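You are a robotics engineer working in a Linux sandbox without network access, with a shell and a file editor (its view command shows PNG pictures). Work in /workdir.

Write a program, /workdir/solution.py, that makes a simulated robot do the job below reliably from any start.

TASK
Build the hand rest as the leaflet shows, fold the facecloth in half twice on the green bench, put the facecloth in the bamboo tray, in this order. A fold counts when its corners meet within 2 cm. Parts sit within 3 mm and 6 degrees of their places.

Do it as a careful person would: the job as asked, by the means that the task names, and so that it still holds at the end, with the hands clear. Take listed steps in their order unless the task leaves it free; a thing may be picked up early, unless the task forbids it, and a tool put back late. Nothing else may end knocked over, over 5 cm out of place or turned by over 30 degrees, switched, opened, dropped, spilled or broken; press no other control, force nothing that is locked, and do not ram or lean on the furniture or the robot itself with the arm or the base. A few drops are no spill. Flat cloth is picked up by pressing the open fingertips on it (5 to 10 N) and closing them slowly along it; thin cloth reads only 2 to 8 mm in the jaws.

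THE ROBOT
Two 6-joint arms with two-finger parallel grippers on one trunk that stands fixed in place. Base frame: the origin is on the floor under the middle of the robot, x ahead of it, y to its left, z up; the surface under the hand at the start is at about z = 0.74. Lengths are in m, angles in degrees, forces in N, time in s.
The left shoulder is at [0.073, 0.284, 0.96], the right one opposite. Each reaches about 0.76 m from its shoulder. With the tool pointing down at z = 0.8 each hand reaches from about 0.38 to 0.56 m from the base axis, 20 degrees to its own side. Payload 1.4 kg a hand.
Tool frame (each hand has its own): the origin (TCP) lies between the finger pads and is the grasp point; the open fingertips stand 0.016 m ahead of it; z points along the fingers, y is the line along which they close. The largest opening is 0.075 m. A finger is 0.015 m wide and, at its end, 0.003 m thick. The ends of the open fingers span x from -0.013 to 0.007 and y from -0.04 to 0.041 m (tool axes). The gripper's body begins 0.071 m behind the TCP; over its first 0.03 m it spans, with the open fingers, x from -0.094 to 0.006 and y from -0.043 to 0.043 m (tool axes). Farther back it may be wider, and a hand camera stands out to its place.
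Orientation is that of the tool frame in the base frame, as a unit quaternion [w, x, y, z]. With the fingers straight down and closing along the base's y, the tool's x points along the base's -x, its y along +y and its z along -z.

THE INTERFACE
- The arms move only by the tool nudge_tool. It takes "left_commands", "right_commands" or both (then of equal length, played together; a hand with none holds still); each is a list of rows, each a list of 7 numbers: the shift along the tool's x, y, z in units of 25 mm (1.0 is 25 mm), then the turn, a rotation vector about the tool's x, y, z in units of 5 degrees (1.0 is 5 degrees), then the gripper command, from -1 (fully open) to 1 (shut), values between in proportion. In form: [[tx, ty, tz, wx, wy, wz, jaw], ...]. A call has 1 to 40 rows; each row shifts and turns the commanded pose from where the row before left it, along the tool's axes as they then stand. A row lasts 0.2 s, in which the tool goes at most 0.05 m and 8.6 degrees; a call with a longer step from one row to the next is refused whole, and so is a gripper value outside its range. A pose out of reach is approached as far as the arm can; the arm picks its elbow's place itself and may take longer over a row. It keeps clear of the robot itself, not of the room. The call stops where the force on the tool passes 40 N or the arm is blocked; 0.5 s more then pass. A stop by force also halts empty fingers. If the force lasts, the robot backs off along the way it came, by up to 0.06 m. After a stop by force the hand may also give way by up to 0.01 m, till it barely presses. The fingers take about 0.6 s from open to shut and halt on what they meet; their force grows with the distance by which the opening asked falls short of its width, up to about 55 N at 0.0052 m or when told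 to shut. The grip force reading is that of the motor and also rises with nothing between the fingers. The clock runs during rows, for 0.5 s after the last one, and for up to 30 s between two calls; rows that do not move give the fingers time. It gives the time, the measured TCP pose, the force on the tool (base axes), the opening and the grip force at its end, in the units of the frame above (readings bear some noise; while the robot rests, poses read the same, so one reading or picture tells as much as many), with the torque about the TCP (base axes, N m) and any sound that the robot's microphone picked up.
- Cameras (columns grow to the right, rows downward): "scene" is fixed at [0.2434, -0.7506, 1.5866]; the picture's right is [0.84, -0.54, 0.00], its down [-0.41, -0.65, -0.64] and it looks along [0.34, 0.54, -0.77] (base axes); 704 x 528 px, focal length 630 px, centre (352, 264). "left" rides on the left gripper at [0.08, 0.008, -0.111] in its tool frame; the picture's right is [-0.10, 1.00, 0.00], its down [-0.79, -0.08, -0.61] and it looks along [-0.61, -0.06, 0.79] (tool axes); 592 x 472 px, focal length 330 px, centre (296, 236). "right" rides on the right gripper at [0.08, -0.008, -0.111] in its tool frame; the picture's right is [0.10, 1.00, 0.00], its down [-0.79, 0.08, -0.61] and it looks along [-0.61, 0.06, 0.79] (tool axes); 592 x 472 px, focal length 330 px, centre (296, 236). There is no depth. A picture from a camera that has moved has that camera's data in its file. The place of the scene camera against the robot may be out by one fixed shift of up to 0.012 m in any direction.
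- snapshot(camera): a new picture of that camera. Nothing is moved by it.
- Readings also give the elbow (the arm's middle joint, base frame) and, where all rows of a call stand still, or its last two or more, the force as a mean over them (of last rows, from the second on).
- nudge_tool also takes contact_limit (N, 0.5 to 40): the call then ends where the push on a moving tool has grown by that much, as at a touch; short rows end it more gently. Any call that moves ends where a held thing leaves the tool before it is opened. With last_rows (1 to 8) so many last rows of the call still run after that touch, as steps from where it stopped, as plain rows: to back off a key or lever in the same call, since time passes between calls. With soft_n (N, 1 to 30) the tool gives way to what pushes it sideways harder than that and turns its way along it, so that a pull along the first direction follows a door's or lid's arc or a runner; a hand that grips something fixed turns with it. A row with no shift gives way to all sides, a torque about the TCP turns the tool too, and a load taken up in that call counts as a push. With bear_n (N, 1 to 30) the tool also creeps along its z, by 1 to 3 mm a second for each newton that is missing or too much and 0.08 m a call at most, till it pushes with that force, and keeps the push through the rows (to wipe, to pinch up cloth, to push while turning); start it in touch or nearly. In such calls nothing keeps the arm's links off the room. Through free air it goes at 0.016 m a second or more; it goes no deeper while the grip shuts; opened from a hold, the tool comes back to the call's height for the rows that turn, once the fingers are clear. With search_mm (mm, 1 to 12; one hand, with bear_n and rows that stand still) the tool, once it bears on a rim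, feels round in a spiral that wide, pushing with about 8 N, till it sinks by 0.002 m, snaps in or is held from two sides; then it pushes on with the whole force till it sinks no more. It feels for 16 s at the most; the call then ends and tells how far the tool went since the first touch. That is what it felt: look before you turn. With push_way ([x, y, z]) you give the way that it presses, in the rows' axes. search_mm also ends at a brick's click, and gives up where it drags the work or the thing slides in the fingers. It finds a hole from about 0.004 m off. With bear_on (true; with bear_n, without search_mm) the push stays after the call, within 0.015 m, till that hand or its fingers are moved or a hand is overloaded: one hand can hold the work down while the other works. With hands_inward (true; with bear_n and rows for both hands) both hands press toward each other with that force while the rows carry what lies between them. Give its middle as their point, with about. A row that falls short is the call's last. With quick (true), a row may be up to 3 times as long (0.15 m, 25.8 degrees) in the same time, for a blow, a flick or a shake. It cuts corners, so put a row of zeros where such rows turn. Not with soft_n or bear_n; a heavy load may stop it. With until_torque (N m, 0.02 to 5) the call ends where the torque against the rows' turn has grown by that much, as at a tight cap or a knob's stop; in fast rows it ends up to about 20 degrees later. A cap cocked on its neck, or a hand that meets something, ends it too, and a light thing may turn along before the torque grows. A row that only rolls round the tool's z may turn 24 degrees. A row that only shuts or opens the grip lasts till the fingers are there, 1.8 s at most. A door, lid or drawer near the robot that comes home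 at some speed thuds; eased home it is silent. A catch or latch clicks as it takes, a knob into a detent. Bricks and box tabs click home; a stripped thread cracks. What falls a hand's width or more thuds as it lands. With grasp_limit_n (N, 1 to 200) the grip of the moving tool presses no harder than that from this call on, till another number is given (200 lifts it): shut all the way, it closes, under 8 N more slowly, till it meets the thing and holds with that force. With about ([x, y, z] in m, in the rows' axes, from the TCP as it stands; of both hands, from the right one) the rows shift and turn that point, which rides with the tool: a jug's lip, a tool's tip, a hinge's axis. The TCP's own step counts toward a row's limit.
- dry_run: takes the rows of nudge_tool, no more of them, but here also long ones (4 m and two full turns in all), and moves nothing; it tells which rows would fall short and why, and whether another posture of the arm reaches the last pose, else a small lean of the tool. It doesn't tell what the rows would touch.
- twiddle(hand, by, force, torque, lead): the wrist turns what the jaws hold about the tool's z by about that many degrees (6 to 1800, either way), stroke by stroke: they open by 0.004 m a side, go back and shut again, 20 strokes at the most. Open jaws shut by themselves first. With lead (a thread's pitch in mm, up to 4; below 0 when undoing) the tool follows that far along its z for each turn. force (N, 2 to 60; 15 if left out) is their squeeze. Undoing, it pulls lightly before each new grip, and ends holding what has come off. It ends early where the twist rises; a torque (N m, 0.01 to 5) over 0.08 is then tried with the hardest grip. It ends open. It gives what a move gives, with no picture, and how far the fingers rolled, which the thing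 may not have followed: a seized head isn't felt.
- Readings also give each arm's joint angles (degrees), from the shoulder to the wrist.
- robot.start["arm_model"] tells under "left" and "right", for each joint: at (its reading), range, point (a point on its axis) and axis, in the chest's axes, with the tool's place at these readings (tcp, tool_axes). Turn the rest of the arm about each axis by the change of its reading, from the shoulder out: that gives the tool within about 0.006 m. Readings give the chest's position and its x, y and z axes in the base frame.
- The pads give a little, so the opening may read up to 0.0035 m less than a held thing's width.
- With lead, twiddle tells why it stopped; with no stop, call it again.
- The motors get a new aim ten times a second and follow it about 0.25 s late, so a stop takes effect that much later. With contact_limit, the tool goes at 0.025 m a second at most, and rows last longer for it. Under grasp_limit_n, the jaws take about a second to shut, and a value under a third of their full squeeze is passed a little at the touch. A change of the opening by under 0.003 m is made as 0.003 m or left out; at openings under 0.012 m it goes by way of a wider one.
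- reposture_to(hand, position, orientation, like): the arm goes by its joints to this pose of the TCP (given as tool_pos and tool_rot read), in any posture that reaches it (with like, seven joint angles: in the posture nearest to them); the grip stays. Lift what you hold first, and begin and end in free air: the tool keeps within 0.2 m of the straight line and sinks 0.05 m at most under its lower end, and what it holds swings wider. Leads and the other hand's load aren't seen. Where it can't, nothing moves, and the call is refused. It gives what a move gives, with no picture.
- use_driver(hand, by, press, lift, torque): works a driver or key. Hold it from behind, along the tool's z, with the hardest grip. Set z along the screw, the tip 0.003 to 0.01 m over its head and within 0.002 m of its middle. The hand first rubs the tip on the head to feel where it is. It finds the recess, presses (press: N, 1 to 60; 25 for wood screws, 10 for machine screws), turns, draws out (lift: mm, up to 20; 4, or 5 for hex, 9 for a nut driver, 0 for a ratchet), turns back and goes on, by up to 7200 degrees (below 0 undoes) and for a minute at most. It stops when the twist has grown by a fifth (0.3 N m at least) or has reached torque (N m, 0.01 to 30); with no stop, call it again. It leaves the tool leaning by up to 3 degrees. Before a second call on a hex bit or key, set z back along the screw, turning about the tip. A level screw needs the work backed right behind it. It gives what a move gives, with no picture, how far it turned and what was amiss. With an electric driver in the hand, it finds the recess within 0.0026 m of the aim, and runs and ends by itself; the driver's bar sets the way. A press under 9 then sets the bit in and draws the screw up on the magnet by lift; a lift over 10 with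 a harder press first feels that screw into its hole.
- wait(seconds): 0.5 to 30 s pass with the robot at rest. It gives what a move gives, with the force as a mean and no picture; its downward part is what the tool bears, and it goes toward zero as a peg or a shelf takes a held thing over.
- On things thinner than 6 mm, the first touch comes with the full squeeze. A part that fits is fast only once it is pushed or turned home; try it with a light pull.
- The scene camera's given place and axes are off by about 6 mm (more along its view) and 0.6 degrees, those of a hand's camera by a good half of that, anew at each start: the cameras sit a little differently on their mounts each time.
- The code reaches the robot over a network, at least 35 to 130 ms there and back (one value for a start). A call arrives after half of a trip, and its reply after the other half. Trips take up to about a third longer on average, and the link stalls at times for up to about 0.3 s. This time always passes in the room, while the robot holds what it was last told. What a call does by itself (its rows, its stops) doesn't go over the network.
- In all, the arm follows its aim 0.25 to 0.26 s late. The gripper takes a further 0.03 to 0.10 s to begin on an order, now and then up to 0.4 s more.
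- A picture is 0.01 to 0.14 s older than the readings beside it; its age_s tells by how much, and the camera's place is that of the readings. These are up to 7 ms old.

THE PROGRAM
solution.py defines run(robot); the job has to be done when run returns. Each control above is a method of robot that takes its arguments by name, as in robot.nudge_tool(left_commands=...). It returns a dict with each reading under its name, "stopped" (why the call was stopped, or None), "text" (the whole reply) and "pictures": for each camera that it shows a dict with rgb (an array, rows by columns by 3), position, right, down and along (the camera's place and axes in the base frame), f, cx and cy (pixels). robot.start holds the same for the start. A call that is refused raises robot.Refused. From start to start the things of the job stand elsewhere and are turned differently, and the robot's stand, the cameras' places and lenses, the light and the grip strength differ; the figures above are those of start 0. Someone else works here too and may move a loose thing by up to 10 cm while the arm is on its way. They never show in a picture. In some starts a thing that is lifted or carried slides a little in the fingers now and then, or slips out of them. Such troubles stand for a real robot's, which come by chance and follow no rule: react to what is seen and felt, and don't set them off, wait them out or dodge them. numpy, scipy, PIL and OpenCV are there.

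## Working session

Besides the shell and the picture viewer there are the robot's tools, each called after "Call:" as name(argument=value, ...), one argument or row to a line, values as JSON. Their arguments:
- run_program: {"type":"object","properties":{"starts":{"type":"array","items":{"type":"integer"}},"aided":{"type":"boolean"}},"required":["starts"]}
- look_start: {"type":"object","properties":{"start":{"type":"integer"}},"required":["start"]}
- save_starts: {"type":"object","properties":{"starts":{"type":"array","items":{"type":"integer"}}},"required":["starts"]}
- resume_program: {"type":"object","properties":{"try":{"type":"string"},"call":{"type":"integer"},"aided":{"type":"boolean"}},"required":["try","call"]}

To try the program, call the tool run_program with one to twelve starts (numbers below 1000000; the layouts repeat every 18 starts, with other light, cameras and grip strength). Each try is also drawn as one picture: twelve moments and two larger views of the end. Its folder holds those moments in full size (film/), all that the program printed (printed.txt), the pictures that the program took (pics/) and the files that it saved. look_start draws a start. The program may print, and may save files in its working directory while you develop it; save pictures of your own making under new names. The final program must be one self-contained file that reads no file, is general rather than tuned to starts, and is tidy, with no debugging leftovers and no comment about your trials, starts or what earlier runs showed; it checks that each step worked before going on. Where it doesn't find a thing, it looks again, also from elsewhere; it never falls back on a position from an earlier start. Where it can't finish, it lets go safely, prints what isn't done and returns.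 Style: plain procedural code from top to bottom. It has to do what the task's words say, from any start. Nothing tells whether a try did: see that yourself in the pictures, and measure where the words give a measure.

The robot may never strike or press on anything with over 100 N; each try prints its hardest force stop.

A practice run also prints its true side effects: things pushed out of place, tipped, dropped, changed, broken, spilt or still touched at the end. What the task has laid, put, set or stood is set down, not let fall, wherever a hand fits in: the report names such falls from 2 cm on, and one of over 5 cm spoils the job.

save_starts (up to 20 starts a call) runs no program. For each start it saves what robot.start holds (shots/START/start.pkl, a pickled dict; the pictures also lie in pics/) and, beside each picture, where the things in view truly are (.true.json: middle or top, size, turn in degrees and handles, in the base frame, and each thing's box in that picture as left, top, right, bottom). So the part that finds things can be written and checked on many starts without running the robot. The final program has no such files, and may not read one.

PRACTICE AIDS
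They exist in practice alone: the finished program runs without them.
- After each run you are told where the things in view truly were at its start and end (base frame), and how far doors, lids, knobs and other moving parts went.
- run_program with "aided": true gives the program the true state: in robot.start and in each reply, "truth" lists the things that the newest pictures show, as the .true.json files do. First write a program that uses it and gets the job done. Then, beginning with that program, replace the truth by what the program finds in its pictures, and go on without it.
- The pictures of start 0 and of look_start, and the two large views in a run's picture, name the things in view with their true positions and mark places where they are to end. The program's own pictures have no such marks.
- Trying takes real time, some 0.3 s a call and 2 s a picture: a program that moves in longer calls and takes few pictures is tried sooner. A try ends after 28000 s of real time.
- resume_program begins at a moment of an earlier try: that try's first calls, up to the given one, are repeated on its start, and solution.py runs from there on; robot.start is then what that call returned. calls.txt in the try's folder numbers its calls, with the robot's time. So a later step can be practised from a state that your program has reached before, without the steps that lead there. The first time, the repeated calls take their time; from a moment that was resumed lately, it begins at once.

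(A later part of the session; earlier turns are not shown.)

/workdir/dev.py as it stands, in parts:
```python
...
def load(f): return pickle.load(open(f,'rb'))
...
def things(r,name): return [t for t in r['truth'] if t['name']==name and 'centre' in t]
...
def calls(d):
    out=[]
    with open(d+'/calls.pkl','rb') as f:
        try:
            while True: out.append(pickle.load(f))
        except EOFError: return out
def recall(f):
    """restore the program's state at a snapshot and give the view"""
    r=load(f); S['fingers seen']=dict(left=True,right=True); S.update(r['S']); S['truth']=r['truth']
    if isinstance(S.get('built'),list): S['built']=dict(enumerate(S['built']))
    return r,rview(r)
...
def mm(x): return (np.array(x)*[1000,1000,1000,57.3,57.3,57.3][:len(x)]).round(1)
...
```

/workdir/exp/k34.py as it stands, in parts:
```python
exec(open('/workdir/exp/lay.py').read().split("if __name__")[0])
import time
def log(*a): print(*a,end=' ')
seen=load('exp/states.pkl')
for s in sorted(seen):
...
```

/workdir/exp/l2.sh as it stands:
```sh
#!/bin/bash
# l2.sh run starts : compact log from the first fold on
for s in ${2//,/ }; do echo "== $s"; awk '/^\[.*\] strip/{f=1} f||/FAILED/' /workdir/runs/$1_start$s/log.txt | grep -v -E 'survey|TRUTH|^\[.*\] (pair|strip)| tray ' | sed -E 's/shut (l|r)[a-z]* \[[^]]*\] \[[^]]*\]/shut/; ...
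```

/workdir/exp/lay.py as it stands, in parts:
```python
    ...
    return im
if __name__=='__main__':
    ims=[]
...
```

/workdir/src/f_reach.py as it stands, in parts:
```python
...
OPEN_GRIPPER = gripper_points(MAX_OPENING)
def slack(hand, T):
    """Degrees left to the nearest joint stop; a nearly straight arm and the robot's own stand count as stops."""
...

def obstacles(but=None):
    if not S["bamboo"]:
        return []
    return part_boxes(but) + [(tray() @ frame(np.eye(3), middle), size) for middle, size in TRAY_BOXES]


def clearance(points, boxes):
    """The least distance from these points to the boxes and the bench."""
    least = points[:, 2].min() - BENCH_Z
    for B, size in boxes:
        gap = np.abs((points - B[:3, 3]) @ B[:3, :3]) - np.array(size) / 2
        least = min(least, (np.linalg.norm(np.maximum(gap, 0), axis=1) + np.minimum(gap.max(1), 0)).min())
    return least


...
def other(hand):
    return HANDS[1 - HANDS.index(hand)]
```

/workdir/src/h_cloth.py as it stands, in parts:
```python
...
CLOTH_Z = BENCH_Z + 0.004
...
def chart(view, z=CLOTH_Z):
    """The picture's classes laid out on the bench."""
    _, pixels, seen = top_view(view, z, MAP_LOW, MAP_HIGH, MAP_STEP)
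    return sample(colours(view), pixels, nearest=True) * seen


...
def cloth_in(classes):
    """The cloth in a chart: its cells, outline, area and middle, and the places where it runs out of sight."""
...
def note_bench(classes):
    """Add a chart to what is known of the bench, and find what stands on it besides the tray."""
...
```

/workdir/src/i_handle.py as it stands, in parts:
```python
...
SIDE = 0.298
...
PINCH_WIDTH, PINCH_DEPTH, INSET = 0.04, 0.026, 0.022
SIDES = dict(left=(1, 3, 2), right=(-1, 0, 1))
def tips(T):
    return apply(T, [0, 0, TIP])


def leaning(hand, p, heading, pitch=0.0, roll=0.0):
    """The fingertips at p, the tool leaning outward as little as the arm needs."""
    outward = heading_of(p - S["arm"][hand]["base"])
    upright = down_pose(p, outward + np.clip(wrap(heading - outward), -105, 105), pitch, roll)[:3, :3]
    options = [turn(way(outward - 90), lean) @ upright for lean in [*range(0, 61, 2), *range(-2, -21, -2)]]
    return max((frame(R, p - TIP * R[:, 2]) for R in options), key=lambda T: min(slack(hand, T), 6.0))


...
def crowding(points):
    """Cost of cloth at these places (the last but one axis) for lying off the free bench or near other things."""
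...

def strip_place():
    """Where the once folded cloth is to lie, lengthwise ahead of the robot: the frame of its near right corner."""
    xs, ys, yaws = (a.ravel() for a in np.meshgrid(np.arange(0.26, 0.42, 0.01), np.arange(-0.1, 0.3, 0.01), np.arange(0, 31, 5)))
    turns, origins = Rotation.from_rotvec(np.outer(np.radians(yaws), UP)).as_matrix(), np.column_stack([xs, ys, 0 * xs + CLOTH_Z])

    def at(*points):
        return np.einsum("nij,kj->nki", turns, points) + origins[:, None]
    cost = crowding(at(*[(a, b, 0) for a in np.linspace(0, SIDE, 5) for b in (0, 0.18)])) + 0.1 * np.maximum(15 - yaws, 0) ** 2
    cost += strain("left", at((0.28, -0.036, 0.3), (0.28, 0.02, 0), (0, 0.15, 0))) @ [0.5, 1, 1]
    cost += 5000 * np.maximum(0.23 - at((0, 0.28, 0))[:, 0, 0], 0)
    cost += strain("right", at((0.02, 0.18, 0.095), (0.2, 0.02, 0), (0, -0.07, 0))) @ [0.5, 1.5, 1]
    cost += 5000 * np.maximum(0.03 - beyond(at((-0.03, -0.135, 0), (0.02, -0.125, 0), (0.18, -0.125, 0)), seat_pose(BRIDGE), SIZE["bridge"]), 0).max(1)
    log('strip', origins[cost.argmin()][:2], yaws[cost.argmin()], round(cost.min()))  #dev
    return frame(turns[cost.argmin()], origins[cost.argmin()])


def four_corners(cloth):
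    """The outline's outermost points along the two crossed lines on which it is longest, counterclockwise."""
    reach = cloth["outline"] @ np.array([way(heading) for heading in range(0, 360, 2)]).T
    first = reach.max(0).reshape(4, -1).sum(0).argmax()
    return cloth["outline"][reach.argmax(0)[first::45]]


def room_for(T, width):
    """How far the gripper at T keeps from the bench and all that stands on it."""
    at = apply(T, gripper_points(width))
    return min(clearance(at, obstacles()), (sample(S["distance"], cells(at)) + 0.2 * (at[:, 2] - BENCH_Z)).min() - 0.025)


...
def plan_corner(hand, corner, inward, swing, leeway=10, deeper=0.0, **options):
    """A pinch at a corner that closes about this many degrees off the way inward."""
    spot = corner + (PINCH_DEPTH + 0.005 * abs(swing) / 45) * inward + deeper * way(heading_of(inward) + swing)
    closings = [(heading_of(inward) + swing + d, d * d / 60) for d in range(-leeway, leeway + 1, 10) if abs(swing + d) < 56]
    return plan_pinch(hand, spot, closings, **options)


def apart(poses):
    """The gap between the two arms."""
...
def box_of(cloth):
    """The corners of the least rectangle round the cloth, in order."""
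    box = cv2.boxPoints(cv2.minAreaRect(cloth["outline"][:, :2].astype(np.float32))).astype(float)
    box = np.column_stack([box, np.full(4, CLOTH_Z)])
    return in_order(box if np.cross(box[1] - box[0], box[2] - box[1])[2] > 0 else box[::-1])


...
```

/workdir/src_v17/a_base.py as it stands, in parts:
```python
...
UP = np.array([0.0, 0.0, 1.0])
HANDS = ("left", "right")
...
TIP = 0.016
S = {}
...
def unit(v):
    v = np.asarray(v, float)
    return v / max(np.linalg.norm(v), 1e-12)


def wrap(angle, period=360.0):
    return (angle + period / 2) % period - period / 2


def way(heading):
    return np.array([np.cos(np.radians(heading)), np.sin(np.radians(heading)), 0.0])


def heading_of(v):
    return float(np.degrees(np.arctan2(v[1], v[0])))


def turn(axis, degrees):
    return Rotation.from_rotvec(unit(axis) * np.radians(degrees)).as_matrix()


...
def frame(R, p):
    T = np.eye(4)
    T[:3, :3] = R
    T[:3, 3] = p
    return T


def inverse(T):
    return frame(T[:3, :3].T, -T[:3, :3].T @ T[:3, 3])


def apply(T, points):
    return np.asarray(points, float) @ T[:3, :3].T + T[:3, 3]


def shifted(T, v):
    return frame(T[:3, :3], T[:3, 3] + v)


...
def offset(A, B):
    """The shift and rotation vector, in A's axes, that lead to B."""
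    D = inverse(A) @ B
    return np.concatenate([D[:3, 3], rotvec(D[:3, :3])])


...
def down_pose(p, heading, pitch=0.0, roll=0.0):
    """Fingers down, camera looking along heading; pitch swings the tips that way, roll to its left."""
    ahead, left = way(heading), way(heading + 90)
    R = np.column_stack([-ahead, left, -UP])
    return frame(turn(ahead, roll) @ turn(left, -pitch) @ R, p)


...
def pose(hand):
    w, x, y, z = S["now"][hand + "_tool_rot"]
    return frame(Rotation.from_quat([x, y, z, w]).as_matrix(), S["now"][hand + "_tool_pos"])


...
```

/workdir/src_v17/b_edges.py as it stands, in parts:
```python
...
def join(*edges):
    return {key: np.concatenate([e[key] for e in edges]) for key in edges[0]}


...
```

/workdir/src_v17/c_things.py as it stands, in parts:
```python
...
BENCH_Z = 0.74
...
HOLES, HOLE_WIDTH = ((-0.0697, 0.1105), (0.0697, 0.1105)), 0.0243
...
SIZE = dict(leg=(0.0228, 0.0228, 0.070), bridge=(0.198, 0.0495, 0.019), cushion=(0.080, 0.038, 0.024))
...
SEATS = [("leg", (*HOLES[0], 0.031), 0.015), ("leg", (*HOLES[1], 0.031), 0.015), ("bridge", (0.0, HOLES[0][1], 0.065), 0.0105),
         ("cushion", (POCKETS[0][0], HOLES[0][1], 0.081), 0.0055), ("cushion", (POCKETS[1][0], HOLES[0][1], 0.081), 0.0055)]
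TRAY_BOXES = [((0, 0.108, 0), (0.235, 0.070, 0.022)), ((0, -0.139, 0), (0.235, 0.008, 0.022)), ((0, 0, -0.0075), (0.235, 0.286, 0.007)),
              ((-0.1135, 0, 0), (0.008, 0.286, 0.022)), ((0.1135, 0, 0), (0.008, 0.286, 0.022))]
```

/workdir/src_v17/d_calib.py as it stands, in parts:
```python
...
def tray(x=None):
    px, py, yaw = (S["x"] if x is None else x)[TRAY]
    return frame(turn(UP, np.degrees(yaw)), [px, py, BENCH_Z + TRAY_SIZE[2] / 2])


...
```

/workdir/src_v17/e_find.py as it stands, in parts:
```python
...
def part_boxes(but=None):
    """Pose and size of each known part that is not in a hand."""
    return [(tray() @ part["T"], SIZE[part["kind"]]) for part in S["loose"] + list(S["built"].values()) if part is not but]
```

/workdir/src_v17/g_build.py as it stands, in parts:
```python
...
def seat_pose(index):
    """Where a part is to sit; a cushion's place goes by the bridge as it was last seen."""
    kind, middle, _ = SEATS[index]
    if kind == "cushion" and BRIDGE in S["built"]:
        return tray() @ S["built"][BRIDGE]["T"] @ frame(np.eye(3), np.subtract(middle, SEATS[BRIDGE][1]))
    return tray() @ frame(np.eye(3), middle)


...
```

View /workdir/pics/a.png

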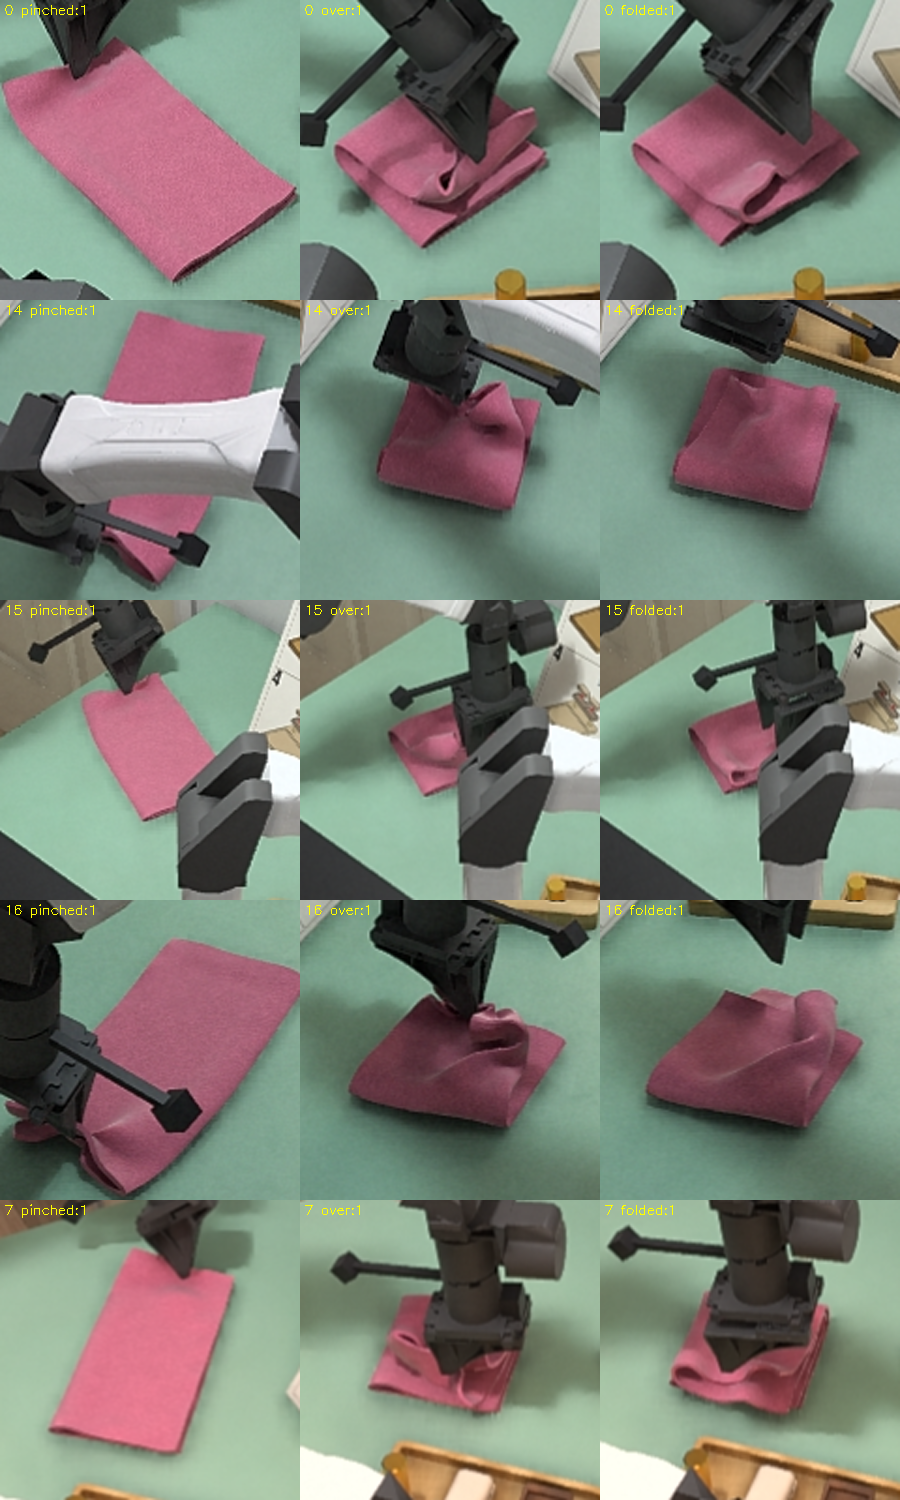

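```bash
cd /workdir && rm -f pics/a.png; COLS=4 python3 exp/v13.py 031 3,7,9,13 right_survey 80; python3 exp/f2.py 031 3,7,9,13 -v | sed 's/.*\(fold (.*\)/\1/'; exp/l2.sh 031 3,7,9,13 | sed 's/.*packet/packet/'
```

```text
fold (0,-2,5)(-21,8,19)(-25,-1,24) [25]; pinc (1,0,7)(-10,-1,11)(-12,-6,27) [15]; hang (3,2,6)(-7,0,14)(-4,0,33) [11]; laid (3,3,7)(-5,1,15)(-2,3,34) [9]; stow (1,-7,10)(-20,-11,15)(-22,-20,22) [30]
fold (6,3,4)(13,20,16)(-4,12,17) [24]; pinc (9,0,11)(20,4,12)(4,-1,24) [21]; hang (0,10,6)(-1,19,0)(-5,8,19) [19]; laid (0,11,6)(0,20,0)(-1,9,19) [20]; stow (0,12,6)(-3,15,12)(0,3,18) [15]
fold (2,6,7)(-2,16,15)(-18,3,15) [21]; pinc (9,0,21)(9,3,21)(-10,-1,30) [21]; hang (10,17,16)(7,18,12)(-3,9,31) [20]; laid (11,18,16)(8,19,13)(0,10,32) [21]; stow (4,4,8)(0,2,14)(-3,-12,22) [18]
fold (3,7,14)(-1,15,13)(-15,-1,15) [21]; pinc (4,-2,5)(3,15,-2)(-18,-5,29) [30]; hang (7,3,2)(-5,13,-2)(-4,3,39) [15]; laid (7,2,2)(-1,13,2)(-7,6,38) [15]; stow (4,3,5)(-14,14,19)(-2,-30,10) [46]
== 3
packet right 40 closing -30 [-3.6 28 0 ]; shut 0.0072; stow 0 (135, np.True_, 0); lifted True 0.0067 False; laid 0.0067 [-6 1.1 2.9]; BOX [166.2 154.6] 0.022;

== 7
packet right 35 closing -30 [-8.3 16.3 0 ]; shut 0.0076; stow 0 (135, np.True_, 0); lifted True 0.0067 False; laid 0.0069 [-2.7 3.6 -0.9]; BOX [161.5 158.3] 0.023;

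== 9
packet right 45 closing -30 [-12 17.6 0 ]; shut 0.0084; stow 0 (135, np.True_, 0); lifted True 0.0068 False; laid 0.0072 [-14.5 6.9 1.5]; BOX [157.3 157.3] 0.023;

== 13
packet right 45 closing -30 [-24.4 16.8 0 ]; shut 0.0072; stow 8 (45, np.True_, 12); lifted True 0.0046 False; laid 0.0046 [-16.9 11 -4.9]; BOX [154.1 166.2] 0.023;
```

View /workdir/pics/a.png

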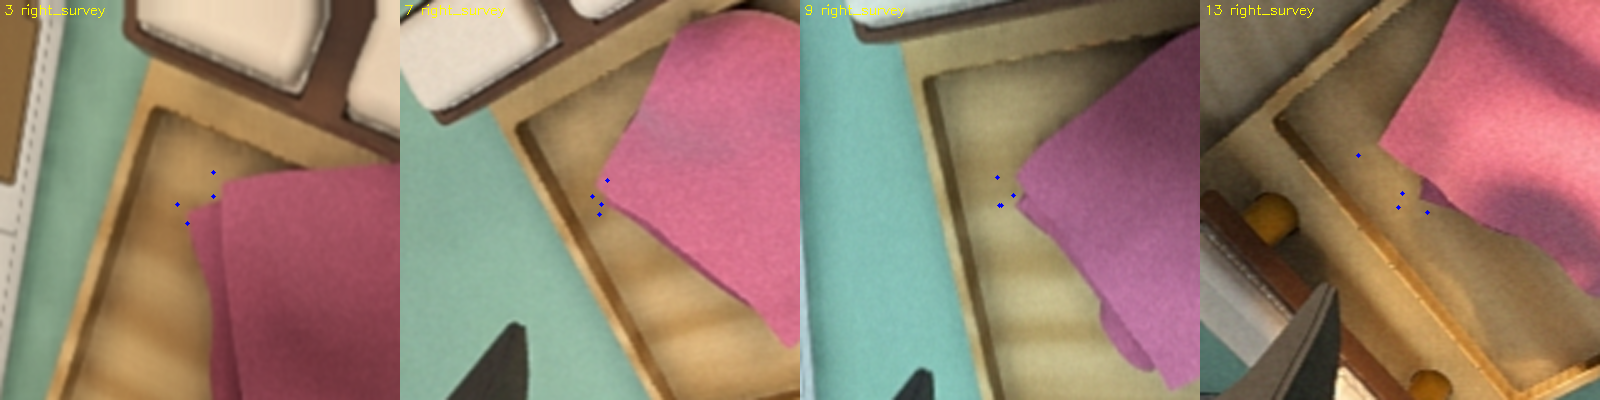

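```bash
cd /workdir && cat > exp/p1.py <<'E'
# tilted pinches: p1.py run starts
exec(open('/workdir/dev.py').read())
for s in sys.argv[2].split(','):
    C=calls(f'/workdir/runs/{sys.argv[1]}_start{s}')
    for i,c in enumerate(C):
        for h in HANDS:
            rows=c['kw'].get(h+'_commands')
            if rows and len(rows)==7 and rows[-1][6]==1 and -0.7<rows[0][6]<0.3 and len(c['kw'])==1:
                P=lambda r:(S.update(now=r),pose(h))[1]
                T=P(C[i-1]['reply']); tilt=np.degrees(np.arcsin(abs(T[2,1])))
                if tilt<float(os.environ.get('TILT',7)): continue
                z0=tips(T)[2]; F=lambda r:'%5.1f'%r[h+'_contact_force'][2]
                d=lambda r:mm(T[:3,:3].T@(tips(P(r))-tips(T)))[1]
                print(s,h[0],'tilt%3.0f'%tilt,'Fz',F(C[i-2]['reply']),F(C[i-1]['reply']),F(c['reply']),'|F|%5.1f'%np.linalg.norm(c['reply'][h+'_contact_force']),'dz %5.1f'%((tips(P(c['reply']))[2]-z0)*1000),'dy %5.1f'%abs(d(c['reply'])),'open',[round(C[k]['reply'][h+'_opening']*1000,1) for k in (i,i+1,i+2)],'STOP'*bool(c['reply']['stopped']),'stop2'*bool(C[i+1]['reply']['stopped']))
E
python3 exp/p1.py 031 0,3,5,7,8,9,13; grep -h -i 'hardest' runs/031_start*/printed.txt | head -12
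```

```text
0 r tilt  8 Fz   5.3   7.9   9.9 |F| 10.7 dz   1.7 dy   9.2 open [4.8, 4.8, 4.4]  
0 r tilt 11 Fz   6.2   5.5   7.1 |F|  7.5 dz  -3.5 dy  13.9 open [7.0, 7.0, 2.2]  
0 l tilt  8 Fz  10.0  11.5   7.4 |F|  8.0 dz  -0.7 dy  21.2 open [6.0, 6.0, 6.0]  
0 r tilt 18 Fz   3.6   8.2   9.5 |F|  9.8 dz  -1.7 dy  15.4 open [4.0, 4.0, 4.0]  
3 r tilt  8 Fz   4.4   9.5   8.9 |F|  9.3 dz   0.6 dy   9.5 open [10.8, 10.8, 10.8]  
3 r tilt 16 Fz   7.7   6.9   1.0 |F|  1.5 dz  -0.8 dy   0.5 open [25.9, 7.7, 2.9] STOP 
3 l tilt 13 Fz   9.8  13.9   8.2 |F|  8.6 dz  -0.5 dy  18.4 open [3.8, 3.8, 3.8]  
3 r tilt 13 Fz   2.3   6.7  11.5 |F| 12.4 dz  -0.1 dy  16.2 open [7.2, 7.2, 7.0]  
5 r tilt 13 Fz   7.6   6.6   7.2 |F|  8.0 dz  -0.7 dy  20.8 open [3.2, 3.2, 3.2]  
5 l tilt 10 Fz  20.3  23.2   0.8 |F|  0.9 dz   0.5 dy   4.4 open [18.4, 4.0, 4.0] STOP 
7 r tilt 10 Fz   7.8   8.1  10.1 |F| 11.2 dz   1.2 dy  27.3 open [4.6, 4.6, 4.6]  
7 l tilt 14 Fz   2.9   2.7  10.5 |F| 11.4 dz  -2.5 dy  13.3 open [6.5, 6.5, 5.8]  
7 r tilt 16 Fz   3.2   7.8  10.5 |F| 10.7 dz   2.9 dy  19.6 open [7.6, 7.6, 7.3]  
8 r tilt 10 Fz   9.8  11.3   0.0 |F|  0.9 dz   0.7 dy   4.7 open [16.4, 4.2, 3.8] STOP 
8 l tilt  9 Fz  16.2  18.7  10.5 |F| 11.1 dz  -0.4 dy  21.5 open [3.8, 3.8, 3.8]  
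8 r tilt 18 Fz   4.2   7.8   6.6 |F|  7.0 dz  -2.2 dy  16.5 open [3.5, 3.5, 3.2]  
9 r tilt 12 Fz   6.5   8.5   8.1 |F|  9.1 dz  -0.3 dy  20.4 open [3.0, 3.0, 3.0]  
9 l tilt 10 Fz  11.0  12.2   0.0 |F|  1.3 dz   0.7 dy   0.4 open [25.8, 3.8, 3.8] STOP 
9 r tilt 18 Fz   4.2   7.2   8.0 |F|  8.7 dz   2.1 dy  17.8 open [8.4, 8.4, 7.2]  
13 r tilt 17 Fz   9.6  10.9  11.1 |F| 12.0 dz   0.5 dy  21.9 open [3.2, 3.2, 3.2]  
13 l tilt  9 Fz  18.7  20.2  -0.6 |F|  0.6 dz   1.4 dy   2.6 open [26.7, 3.5, 3.5] STOP 
13 r tilt 16 Fz   4.4   7.5   9.3 |F| 10.0 dz   1.3 dy  21.2 open [7.2, 7.2, 6.7]  
```

```bash
cd /workdir && cat > exp/p2.py <<'E'
# approach of the pinches: p2.py run starts
exec(open('/workdir/dev.py').read())
for s in sys.argv[2].split(','):
    C=calls(f'/workdir/runs/{sys.argv[1]}_start{s}')
    for i,c in enumerate(C):
        for h in HANDS:
            rows=c['kw'].get(h+'_commands')
            if rows and len(rows)==7 and rows[-1][6]==1 and -0.7<rows[0][6]<0.3 and len(c['kw'])==1:
                P=lambda r:(S.update(now=r),pose(h))[1]
                T=P(C[i-1]['reply']); tilt=np.degrees(np.arcsin(abs(T[2,1])))
                if tilt<float(os.environ.get('TILT',8.5)) or rows[0][6]<-0.3: continue
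                z0=tips(T)[2]
                print(s,h[0],' '.join('%5.1f/%5.1f/%4.1f'%((tips(C[k+1]['aim'][h])[2]-z0)*1000,(tips(P(C[k]['reply']))[2]-z0)*1000,C[k]['reply'][h+'_contact_force'][2]) for k in range(i-6,i)),'STOP'*bool(c['reply']['stopped']), c['reply']['stopped'] and c['reply']['stopped'][:60] or '')
E
echo aim/z/Fz; python3 exp/p2.py 031 0,3,5,7,8,9,13
```

```text
aim/z/Fz
0 r 205.8/199.0/-0.5  69.5/ 69.8/ 0.4  23.9/ 23.0/ 0.9  11.9/ 11.2/ 0.8  -2.2/  0.1/ 6.2  -8.0/  0.0/ 5.5  
3 r 204.5/199.9/-1.6  68.9/ 68.7/ 0.7  23.6/ 24.9/ 0.7   8.9/  9.0/ 1.5  -3.9/  0.2/ 7.7 -10.0/  0.0/ 6.9 STOP stopped in row 4 (right hand): the force on the tool passed 
3 l 202.9/204.0/ 0.0  66.7/ 71.1/ 0.3  17.4/ 22.1/ 0.6   4.0/  7.5/ 1.7  -8.8/  0.3/ 9.8 -15.7/  0.0/13.9  
5 r  99.3/100.6/ 0.9  69.1/ 71.6/ 0.6  21.1/ 22.5/ 1.1   9.0/ 10.3/-0.8  -4.8/  0.3/ 7.6 -11.1/  0.0/ 6.6  
5 l  69.7/ 65.1/ 0.4  30.9/ 26.0/ 1.4  18.6/ 15.8/ 0.6   2.3/  0.4/ 4.7  -3.7/  0.2/20.3  -8.5/  0.0/23.2 STOP stopped in row 4 (left hand): the force on the tool passed i
7 r  69.1/ 69.3/ 1.0  22.7/ 22.1/ 0.9  10.4/ 11.3/ 0.4   6.7/  7.1/ 1.1  -4.8/  0.1/ 7.8  -9.6/  0.0/ 8.1  
7 l 200.1/203.5/-0.2  64.5/ 67.7/-0.8  17.5/ 19.7/ 1.1   5.6/  8.2/-1.1   0.8/  0.8/ 2.9 -17.7/  0.0/ 2.7  
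8 r 209.9/201.3/-0.8  66.6/ 66.0/ 0.5  22.3/ 20.7/ 0.7  10.4/  9.3/ 0.5  -4.2/  0.1/ 9.8  -9.9/  0.0/11.3 STOP stopped in row 4 (right hand): the force on the tool passed 
8 l  70.9/ 69.7/ 0.1  27.5/ 26.6/ 1.7  14.2/ 12.0/-0.8   1.6/  0.9/ 2.8  -4.4/  0.4/16.2 -10.0/  0.0/18.7  
9 r 206.7/202.0/-0.1  70.0/ 69.4/-0.3  24.8/ 25.5/ 0.9  10.3/ 10.8/ 0.0  -3.4/  0.3/ 6.5  -9.0/  0.0/ 8.5  
9 l 201.9/200.5/-1.0  67.7/ 65.0/ 1.4  24.7/ 24.0/ 2.3   9.5/  7.9/-0.5  -3.7/ -0.1/11.0 -10.7/  0.0/12.2 STOP stopped in row 3 (left hand): the force on the tool passed i
13 r  71.8/ 66.4/-0.3  32.3/ 28.3/ 0.4  17.7/ 13.4/ 0.3   4.0/  1.2/ 6.2  -2.0/  0.7/ 9.6  -9.5/  0.0/10.9  
13 l  69.3/ 69.5/-0.1  24.8/ 25.6/ 0.3  11.4/ 11.3/ 0.7  -1.8/  0.4/11.6  -7.8/  0.1/18.7 -15.2/  0.0/20.2 STOP stopped in row 4 (left hand): the force on the tool passed i
```

```bash
cd /workdir && cat > exp/f4.py <<'E'
# silhouette measures against the true offsets: f4.py run starts
exec(open('/workdir/dev.py').read())
for s in sys.argv[2].split(','):
    fs=sorted(glob.glob(f'/workdir/runs/{sys.argv[1]}_start{s}/snap_*'))
    for k,x in enumerate(fs):
        if x.endswith(('scene_folded.pkl','scene_stowed.pkl')):
            sv=[]
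            for y in fs[k+1:]:
                if not y.endswith('survey.pkl'): break
                sv.append(y)
            if not sv: continue
            r,v=recall(sv[-1]); C=np.array(things(load(x),'facecloth')[0]['own_corners']); D=np.linalg.norm(C[:,None,:2]-C[:,:2],axis=2)
            c=cloth_in(chart(v,BENCH_Z+(0.007 if D.max()>0.2 else 0.01 if 'folded' in x else 0.017)))
            if not c or len(c['hidden'])>3: print(s,'hidden'); continue
            B=box_of(c); sides=np.linalg.norm(B-np.roll(B,1,0),axis=1); a=unit(B[1]-B[0]); l=np.cross(UP,a)
            if sides[0]>sides[1]*1.3: a,l=l,-a
            P=(c['outline']-B.mean(0))@np.array([a,l]).T; L,W=np.ptp(P,axis=0)
            ws=[np.ptp(P[np.abs(P[:,0]-t)<0.008,1]) for t in (-L/2+0.025,0,L/2-0.025)]; ls=[np.ptp(P[np.abs(P[:,1]-t)<0.008,0]) for t in (-W/2+0.025,0,W/2-0.025)]
            Q=(C-B.mean(0))@np.array([a,l]).T; o=np.argsort(Q[:,0])
            print(s,x[-10:-4],'box',mm([L,W]),'widths',mm(ws),'lengths',mm(ls),'area %.4f fill %.2f'%(c['area'],c['area']/L/W),'true',(mm([Q[o[0],1]-Q[o[1],1],Q[o[2],1]-Q[o[3],1]]) if D.max()>0.2 else mm(np.ptp(Q,axis=0))))
E
python3 exp/f4.py 031 0,1,3,4,5,6,7,8,9,13,15
```

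```text
0 hidden
0 folded box [151.  163.8] widths [162.8 151.5 156.9] lengths [149.  148.1 150. ] area 0.0232 fill 0.94 true [23.3 33.5]
0 stowed box [219.9 160.3] widths [108.9 144.2  88.6] lengths [211.7 195.8  82.5] area 0.0240 fill 0.68 true [190.3  17.2]
1 folded box [295.1 161.6] widths [115.4 135.9 161.6] lengths [202.2 292.3 292.7] area 0.0394 fill 0.83 true [ 17.2 -37.3]
1 folded box [299.  164.1] widths [118.  135.7 164.1] lengths [201.9 296.3 296.3] area 0.0405 fill 0.83 true [ 17.1 -37.4]
3 hidden
3 folded box [151.8 170.2] widths [164.6 161.5 159.9] lengths [151.  148.5 149.1] area 0.0240 fill 0.93 true [25.6 10.7]
3 stowed box [148.7 163.8] widths [155.6 152.9 152.3] lengths [129.4 143.5 143.7] area 0.0210 fill 0.86 true [26.3 16.2]
4 hidden
4 hidden
5 folded box [312.3 154.5] widths [150.1 147.  152.9] lengths [309.8 306.7 304.5] area 0.0455 fill 0.94 true [-4.  -3.7]
5 folded box [159.1 156.6] widths [155.4 152.1 151.7] lengths [158.6 153.3 150.4] area 0.0235 fill 0.94 true [19.1 21.7]
5 stowed box [157.2 160.2] widths [153.8 155.6 160.2] lengths [155.8 151.3 149.2] area 0.0235 fill 0.93 true [19.3 21.8]
6 hidden
6 hidden
7 hidden
7 folded box [163.  157.9] widths [157.8 150.4 147.9] lengths [162.8 157.9 155.1] area 0.0241 fill 0.93 true [17.3 21.7]
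7 stowed box [154.6 154. ] widths [146.7 148.6 137.6] lengths [143.1 151.6 150.4] area 0.0214 fill 0.90 true [ 8.5 13.3]
8 folded box [304.  151.8] widths [148.  147.4 145.6] lengths [302.8 302.7 298.1] area 0.0443 fill 0.96 true [-18.9  -5.8]
8 folded box [158.2 160.6] widths [152.8 152.6 160.3] lengths [152.8 150.3 142.7] area 0.0232 fill 0.92 true [16.4 41.8]
8 stowed box [169.1 201.1] widths [131.2 177.  145.3] lengths [ 82.3 163.7 125.1] area 0.0246 fill 0.72 true [114.4 145.9]
9 hidden
9 folded box [156.7 160.7] widths [160.2 155.2 154. ] lengths [155.3 152.8 150.9] area 0.0237 fill 0.94 true [21.1 17. ]
9 stowed box [153.8 153.8] widths [143.2 145.  150.3] lengths [148.5 152.  150.3] area 0.0216 fill 0.92 true [10.6 16.3]
13 folded box [306.3 150.8] widths [149.6 145.4 145.8] lengths [302.2 300.7 302.9] area 0.0444 fill 0.96 true [-18.3 -12.1]
13 folded box [156.5 166.6] widths [159.  151.4 156.5] lengths [156.3 155.9 153.8] area 0.0237 fill 0.91 true [17.3 18.2]
13 stowed box [161.2 151.3] widths [138.2 140.7 141.5] lengths [161.  156.7 153.4] area 0.0217 fill 0.89 true [46.3 16.7]
15 hidden
15 hidden
```

```bash
cd /workdir && cp -r src src_v18 && python3 - <<'E'
import re
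def sub(path, old, new):
    t=open(path).read(); assert t.count(old)==1,(path,old,t.count(old)); open(path,'w').write(t.replace(old,new))
F='src/f_reach.py'; I='src/i_handle.py'
sub(F,'''def obstacles(but=None):
    if not S["bamboo"]:
        return []
    return part_boxes(but) + [(tray() @ frame(np.eye(3), middle), size) for middle, size in TRAY_BOXES]


def clearance(points, boxes):
    """The least distance from these points to the boxes and the bench."""
    least = points[:, 2].min() - BENCH_Z
    for B, size in boxes:
        gap = np.abs((points - B[:3, 3]) @ B[:3, :3]) - np.array(size) / 2
        least = min(least, (np.linalg.norm(np.maximum(gap, 0), axis=1) + np.minimum(gap.max(1), 0)).min())
    return least
''','''def rest_box():
    """The room that the finished hand rest takes up."""
    return tray() @ frame(np.eye(3), REST_BOX[0]), REST_BOX[1]


def obstacles(but=None):
    if not S["bamboo"]:
        return []
    parts = [rest_box()] if len(S["built"]) == len(SEATS) else part_boxes(but)
    return parts + [(tray() @ frame(np.eye(3), middle), size) for middle, size in TRAY_BOXES]


def gap_to(points, B, size):
    gap = np.abs((points - B[:3, 3]) @ B[:3, :3]) - np.array(size) / 2
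    return (np.linalg.norm(np.maximum(gap, 0), axis=1) + np.minimum(gap.max(1), 0)).min()


def clearance(points, boxes):
    """The least distance from these points to the boxes and the bench."""
    return min([points[:, 2].min() - BENCH_Z] + [gap_to(points, *box) for box in boxes])
''')
open('src/c_things.py','a').write('REST_BOX = ((0.0, HOLES[0][1], 0.041), (*SIZE["bridge"][:2], 0.104))\n')
sub(I,'''    options = [turn(way(outward - 90), lean) @ upright for lean in [*range(0, 61, 2), *range(-2, -21, -2)]]
    return max((frame(R, p - TIP * R[:, 2]) for R in options), key=lambda T: min(slack(hand, T), 6.0))
''','''    best = (-np.inf, None)
    for lean in [*range(0, 61, 2), *range(-2, -21, -2)]:
        R = turn(way(outward - 90), lean) @ upright
        T = frame(R, p - TIP * R[:, 2])
        best = min(best, (slack(hand, T), T), key=lambda option: -option[0])
        if best[0] >= 6:
            break
    return best[1]


def bother(hand, p, *attitude):
    """Cost of having the fingertips at p: a tool that has to lean, little reach or little room left."""
    T = leaning(hand, p, *attitude)
    lean = np.degrees(np.linalg.norm(offset(T, down_pose(p, *attitude))[3:]))
    lacks = 0.035 - gap_to(apply(T, OPEN_GRIPPER), *rest_box()), 0.014 - room_for(shifted(T, 0.017 * UP), 0.046)
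    return lean ** 2 / 30 + 10 * max(0, 6 - slack(hand, T)) + 3000 * np.maximum(lacks, 0).sum()
''')
t=open(I).read()
a=t.index('def strip_place():'); b=t.index('def four_corners(')
t=t[:a]+'''def plan_drag(F):
    """Cost and length of the best pull toward the robot for a strip that lies at F, so that its far end is within easy reach."""
    yaw, best = heading_of(F[:3, 0]), (np.inf, 0.0)
    for drag in np.arange(0, 0.151, 0.025):
        far = F @ frame(np.eye(3), [SIDE - drag, 0, 0])
        cost = 300 * drag + bother("right", apply(far, [-0.015, INSET, 0.016]), yaw + 90, 30)
        if cost < best[0]:
            cost += bother("right", apply(far, [0.02, INSET, 0.04]), yaw + 90, 30) + bother("right", far[:3, 3], yaw + 45, 0, 17)
            best = min(best, (cost + bother("left", apply(far, [-0.015, SIDE / 2 - INSET, 0.016]), yaw - 90, 30), drag))
    return best


def strip_place():
    """Where the once folded cloth is to lie, lengthwise ahead of the robot: the frame of its near right corner."""
    known = {}

    def place(x, y, yaw):
        return frame(turn(UP, 5 * yaw), [0.01 * x, 0.01 * y, CLOTH_Z])

    def cost(step):
        if step not in known:
            F, yaw = place(*step), 5 * step[2]
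            stops = [("left", (0.28, -0.011, 0.305), 0, 0, -20), ("left", (0.28, 0.01, 0.01), 0, 0, -20), ("left", (-0.005, 0.14, 0), -90, 30, 12),
                     ("right", (0.02, 0.205, 0.095), 0, 0, 30), ("right", (0.02, -0.01, 0.01), 0, 0, 30), ("right", (-0.005, 0.01, 0), 90, 30, -12)]
            known[step] = crowding(apply(F, [(a, b, 0) for a in np.linspace(0, SIDE, 5) for b in (0, 0.2)])) + 0.05 * (yaw - 10) ** 2
            known[step] += plan_drag(F)[0] + sum(bother(hand, apply(F, p), yaw + turned, *tilts) for hand, p, turned, *tilts in stops)
        return known[step]
    best = min([(x, y, 1) for x in (29, 34) for y in (-2, 4, 10, 16)], key=cost)
    for _ in range(20):
        best = min([best] + [tuple(best + sign * np.array(d)) for sign in (1, -1) for d in ((1, 0, 0), (0, 1, 0), (0, 0, 1), (1, 1, 0), (0, 1, -1))], key=cost)
    log('strip', best, round(cost(best)), 'drag', np.round(plan_drag(place(*best)), 3))  #dev
    return place(*best)


'''+t[b:]
open(I,'w').write(t)
E
cat > exp/k35.py <<'E'
exec(open('/workdir/exp/lay.py').read().split("if __name__")[0])
import time
def log(*a): print(*[str(x).replace('np.int64','') for x in a],end=' ')
seen=load('exp/states.pkl')
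for s in sorted(seen):
    r=load(seen[s]); S.update(r['S']); note_bench(S['bench']); S['loose']=[]; S['built']={}
    S['built']={k:dict(kind=SEATS[k][0],T=inverse(tray())@seat_pose(k)) for k in range(5)}
    print(s,end=' '); t=time.time(); F=strip_place(); ahead,left=F[:3,0],F[:3,1]; print('%.0fs'%(time.time()-t),end=' ')
    corners=apply(F,[[0,0,0],[SIDE,0,0],[SIDE,0.15,0],[0,0.15,0]])
    beside=leaning("left", corners[3] + INSET * (ahead - left), heading_of(-left), 30)
    for hand in ('right','left'):
        side,near,_=SIDES[hand]
        cost,T=plan_corner(hand, corners[near], unit(ahead-side*left), side * 45, 0, 0.006, beside=beside, width=0.046, tilt=12, toward=-side * left)
        g=apart({hand:T,other(hand):beside}); beside=T; print(hand[0],round(cost),'s%d g%d m%d rest%d'%(slack(hand,T),1000*g,1000*room_for(shifted(T,0.017*UP),0.056),1000*gap_to(apply(T,OPEN_GRIPPER),*rest_box())),round(np.degrees(np.arcsin(-side * T[:3, 2] @ left))),end=' ')
    drag = plan_drag(F)[1]; yaw=heading_of(ahead)
    P={h:leaning(h,apply(F,[SIDE-drag-0.015,b,0.016]),yaw+a,30) for h,b,a in (('right',INSET,90),('left',0.15-INSET,-90))}
    print('land tilt%d s%d g%d rest%d'%(np.degrees(np.arccos(-P['right'][2,2])),slack('right',P['right']),1000*apart(P),1000*gap_to(apply(P['right'],OPEN_GRIPPER),*rest_box())),end=' ')
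    inward=unit(left-ahead)
    cost,T=plan_corner('right', corners[1]-drag*ahead, inward, 0, 30, 0.016, width=0.06, tilt=17)
    print('packet',round(cost),round(wrap(heading_of(T[:3, 1]) - heading_of(inward), 180)))
E
python3 exp/k35.py
```

```text
0 strip ((26), (-1), (1)) 71 drag [31.033  0.075] 2s r 31 s10 g10 m14 rest284 30 l 74 s5 g10 m14 rest515 30 land tilt29 s50 g10 rest324 packet 17 -10
1 strip ((26), (13), (2)) 110 drag [66.56  0.15] 3s r 36 s9 g21 m13 rest70 35 l 260 s-7 g11 m14 rest289 25 land tilt29 s12 g10 rest46 packet 22 -10
2 strip ((31), (1), (1)) 116 drag [47.333  0.1  ] 2s r 31 s41 g10 m14 rest42 30 l 32 s12 g10 m14 rest262 30 land tilt29 s20 g10 rest75 packet 22 -10
3 strip ((26), (2), (1)) 72 drag [35.967  0.075] 2s r 31 s10 g10 m14 rest217 30 l 143 s0 g10 m14 rest443 30 land tilt29 s34 g10 rest232 packet 20 0
4 strip ((26), (9), (1)) 87 drag [50.426  0.1  ] 2s r 31 s10 g10 m14 rest49 30 l 214 s-4 g10 m14 rest281 30 land tilt29 s13 g10 rest46 packet 22 -10
5 strip ((28), (7), (1)) 92 drag [51.333  0.1  ] 2s r 31 s30 g10 m14 rest90 30 l 147 s0 g10 m14 rest269 30 land tilt29 s11 g10 rest52 packet 25 0
6 strip ((26), (3), (1)) 73 drag [36.367  0.075] 2s r 31 s10 g10 m14 rest192 30 l 141 s0 g10 m14 rest423 30 land tilt29 s29 g10 rest236 packet 22 -10
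7 strip ((26), (2), (1)) 72 drag [35.967  0.075] 2s r 31 s10 g10 m14 rest249 30 l 134 s1 g10 m14 rest416 30 land tilt29 s34 g10 rest130 packet 20 0
8 strip ((27), (6), (1)) 81 drag [46.033  0.125] 2s r 31 s20 g10 m14 rest195 30 l 151 s0 g10 m14 rest316 30 land tilt29 s45 g10 rest40 packet 17 -10
9 strip ((26), (-1), (1)) 71 drag [31.033  0.075] 2s r 31 s10 g10 m14 rest274 30 l 74 s5 g10 m14 rest495 30 land tilt29 s49 g10 rest229 packet 17 -10
10 strip ((31), (1), (1)) 110 drag [47.333  0.1  ] 2s r 31 s42 g10 m14 rest147 30 l 32 s11 g10 m14 rest378 30 land tilt29 s20 g10 rest195 packet 22 -10
11 strip ((28), (13), (3)) 136 drag [81.    0.15] 3s r 31 s24 g10 m14 rest110 30 l 247 s-6 g10 m14 rest320 30 land tilt34 s13 g19 rest200 packet 30 0
13 strip ((26), (2), (1)) 72 drag [35.967  0.075] 2s r 31 s10 g10 m14 rest217 30 l 142 s0 g10 m14 rest436 30 land tilt29 s34 g10 rest196 packet 20 0
14 strip ((32), (3), (2)) 114 drag [58.467  0.15 ] 2s r 31 s49 g10 m14 rest177 30 l 32 s9 g10 m14 rest408 30 land tilt29 s34 g10 rest198 packet 20 0
15 strip ((26), (14), (1)) 105 drag [65.626  0.15 ] 2s r 31 s10 g10 m14 rest375 30 l 127 s2 g32 m13 rest612 40 land tilt29 s16 g10 rest345 packet 22 -10
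16 strip ((27), (2), (1)) 77 drag [38.533  0.1  ] 1s r 31 s20 g10 m14 rest114 30 l 114 s2 g10 m14 rest298 30 land tilt29 s48 g10 rest60 packet 17 -10
```

```bash
cd /workdir && python3 - <<'E'
def sub(path, old, new):
    t=open(path).read(); assert t.count(old)==1,(path,old,t.count(old)); open(path,'w').write(t.replace(old,new))
I='src/i_handle.py'
sub(I,'''def bother(hand, p, *attitude):
    """Cost of having the fingertips at p: a tool that has to lean, little reach or little room left."""
    T = leaning(hand, p, *attitude)
''','''def bother(hand, p, *attitude):
    """Cost of having the fingertips at p: a tool that has to lean (at the bench it may not), little reach or little room left."""
    T = leaning(hand, p, *attitude) if p[2] > BENCH_Z else down_pose(p, *attitude) @ frame(np.eye(3), -TIP * UP)
''')
sub(I,'''10 * max(0, 6 - slack(hand, T)) + 3000''','''10 * max(0, 6 + 2 * (p[2] <= BENCH_Z) - slack(hand, T)) + 3000''')
sub(I,'("left", (-0.005, 0.14, 0), -90, 30, 12)','("left", (-0.002, 0.135, -0.005), -90, 30, 12)')
sub(I,'("right", (-0.005, 0.01, 0), 90, 30, -12)','("right", (-0.002, 0.01, -0.005), 90, 30, -12)')
sub(I,'np.arange(0, 0.151, 0.025)','np.arange(0, 0.151, 0.015)')
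sub(I,'cost = 300 * drag + ','cost = 2500 * drag ** 2 + ')
E
python3 exp/k35.py
```

```text
0 strip ((28), (-2), (1)) 104 drag [24.996  0.075] 1s r 31 s30 g10 m14 rest272 30 l 31 s10 g10 m14 rest503 30 land tilt29 s38 g10 rest323 packet 17 -10
1 strip ((30), (16), (1)) 203 drag [102.649   0.15 ] 2s r 31 s50 g10 m14 rest92 30 l 33 s9 g10 m14 rest307 30 land tilt36 s9 g23 rest43 packet 32 -10
2 strip ((31), (1), (1)) 139 drag [41.583  0.09 ] 3s r 31 s41 g10 m14 rest42 30 l 32 s12 g10 m14 rest262 30 land tilt29 s11 g10 rest84 packet 25 0
3 strip ((29), (-4), (2)) 107 drag [30.333  0.06 ] 2s r 32 s30 g10 m14 rest151 30 l 31 s11 g10 m14 rest382 30 land tilt29 s12 g10 rest199 packet 27 -20
4 strip ((30), (12), (0)) 166 drag [68.875  0.12 ] 3s r 31 s53 g10 m14 rest74 30 l 33 s10 g10 m14 rest303 30 land tilt33 s11 g16 rest57 packet 27 -10
5 strip ((28), (10), (-1)) 137 drag [41.594  0.06 ] 3s r 31 s38 g10 m14 rest125 30 l 33 s9 g10 m14 rest287 30 land tilt33 s9 g16 rest54 packet 27 -10
6 strip ((31), (6), (1)) 149 drag [57.162  0.105] 3s r 31 s53 g10 m14 rest217 30 l 32 s9 g10 m14 rest448 30 land tilt31 s6 g12 rest267 packet 27 -10
7 strip ((27), (-3), (1)) 106 drag [19.933  0.06 ] 2s r 31 s20 g10 m14 rest207 30 l 31 s9 g10 m14 rest370 30 land tilt29 s37 g10 rest80 packet 17 -10
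8 strip ((27), (12), (-1)) 132 drag [44.26   0.075] 4s r 31 s28 g10 m14 rest232 30 l 33 s9 g10 m14 rest351 30 land tilt31 s7 g13 rest50 packet 27 -10
9 strip ((28), (-2), (1)) 103 drag [24.996  0.075] 2s r 31 s30 g10 m14 rest259 30 l 31 s11 g10 m14 rest479 30 land tilt29 s38 g10 rest218 packet 17 -10
10 strip ((31), (1), (1)) 133 drag [41.583  0.09 ] 4s r 31 s42 g10 m14 rest147 30 l 32 s11 g10 m14 rest378 30 land tilt29 s11 g10 rest199 packet 25 0
11 strip ((29), (18), (2)) 267 drag [124.628   0.15 ] 4s r 31 s37 g10 m14 rest157 30 l 57 s6 g21 m13 rest386 35 land tilt39 s6 g28 rest224 packet 37 -10
13 strip ((27), (-4), (1)) 106 drag [19.8   0.06] 2s r 31 s20 g10 m14 rest161 30 l 31 s10 g10 m14 rest376 30 land tilt29 s41 g10 rest143 packet 17 -20
14 strip ((29), (1), (0)) 125 drag [29.4   0.06] 2s r 31 s39 g10 m14 rest170 30 l 32 s11 g10 m14 rest387 30 land tilt29 s15 g10 rest161 packet 22 -10
15 strip ((30), (16), (1)) 206 drag [102.649   0.15 ] 3s r 31 s50 g10 m14 rest376 30 l 33 s9 g10 m14 rest599 30 land tilt36 s9 g23 rest354 packet 32 -10
16 strip ((28), (6), (-1)) 124 drag [29.884  0.045] 3s r 31 s38 g10 m14 rest145 30 l 32 s10 g10 m14 rest323 30 land tilt31 s10 g13 rest63 packet 27 -10
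```

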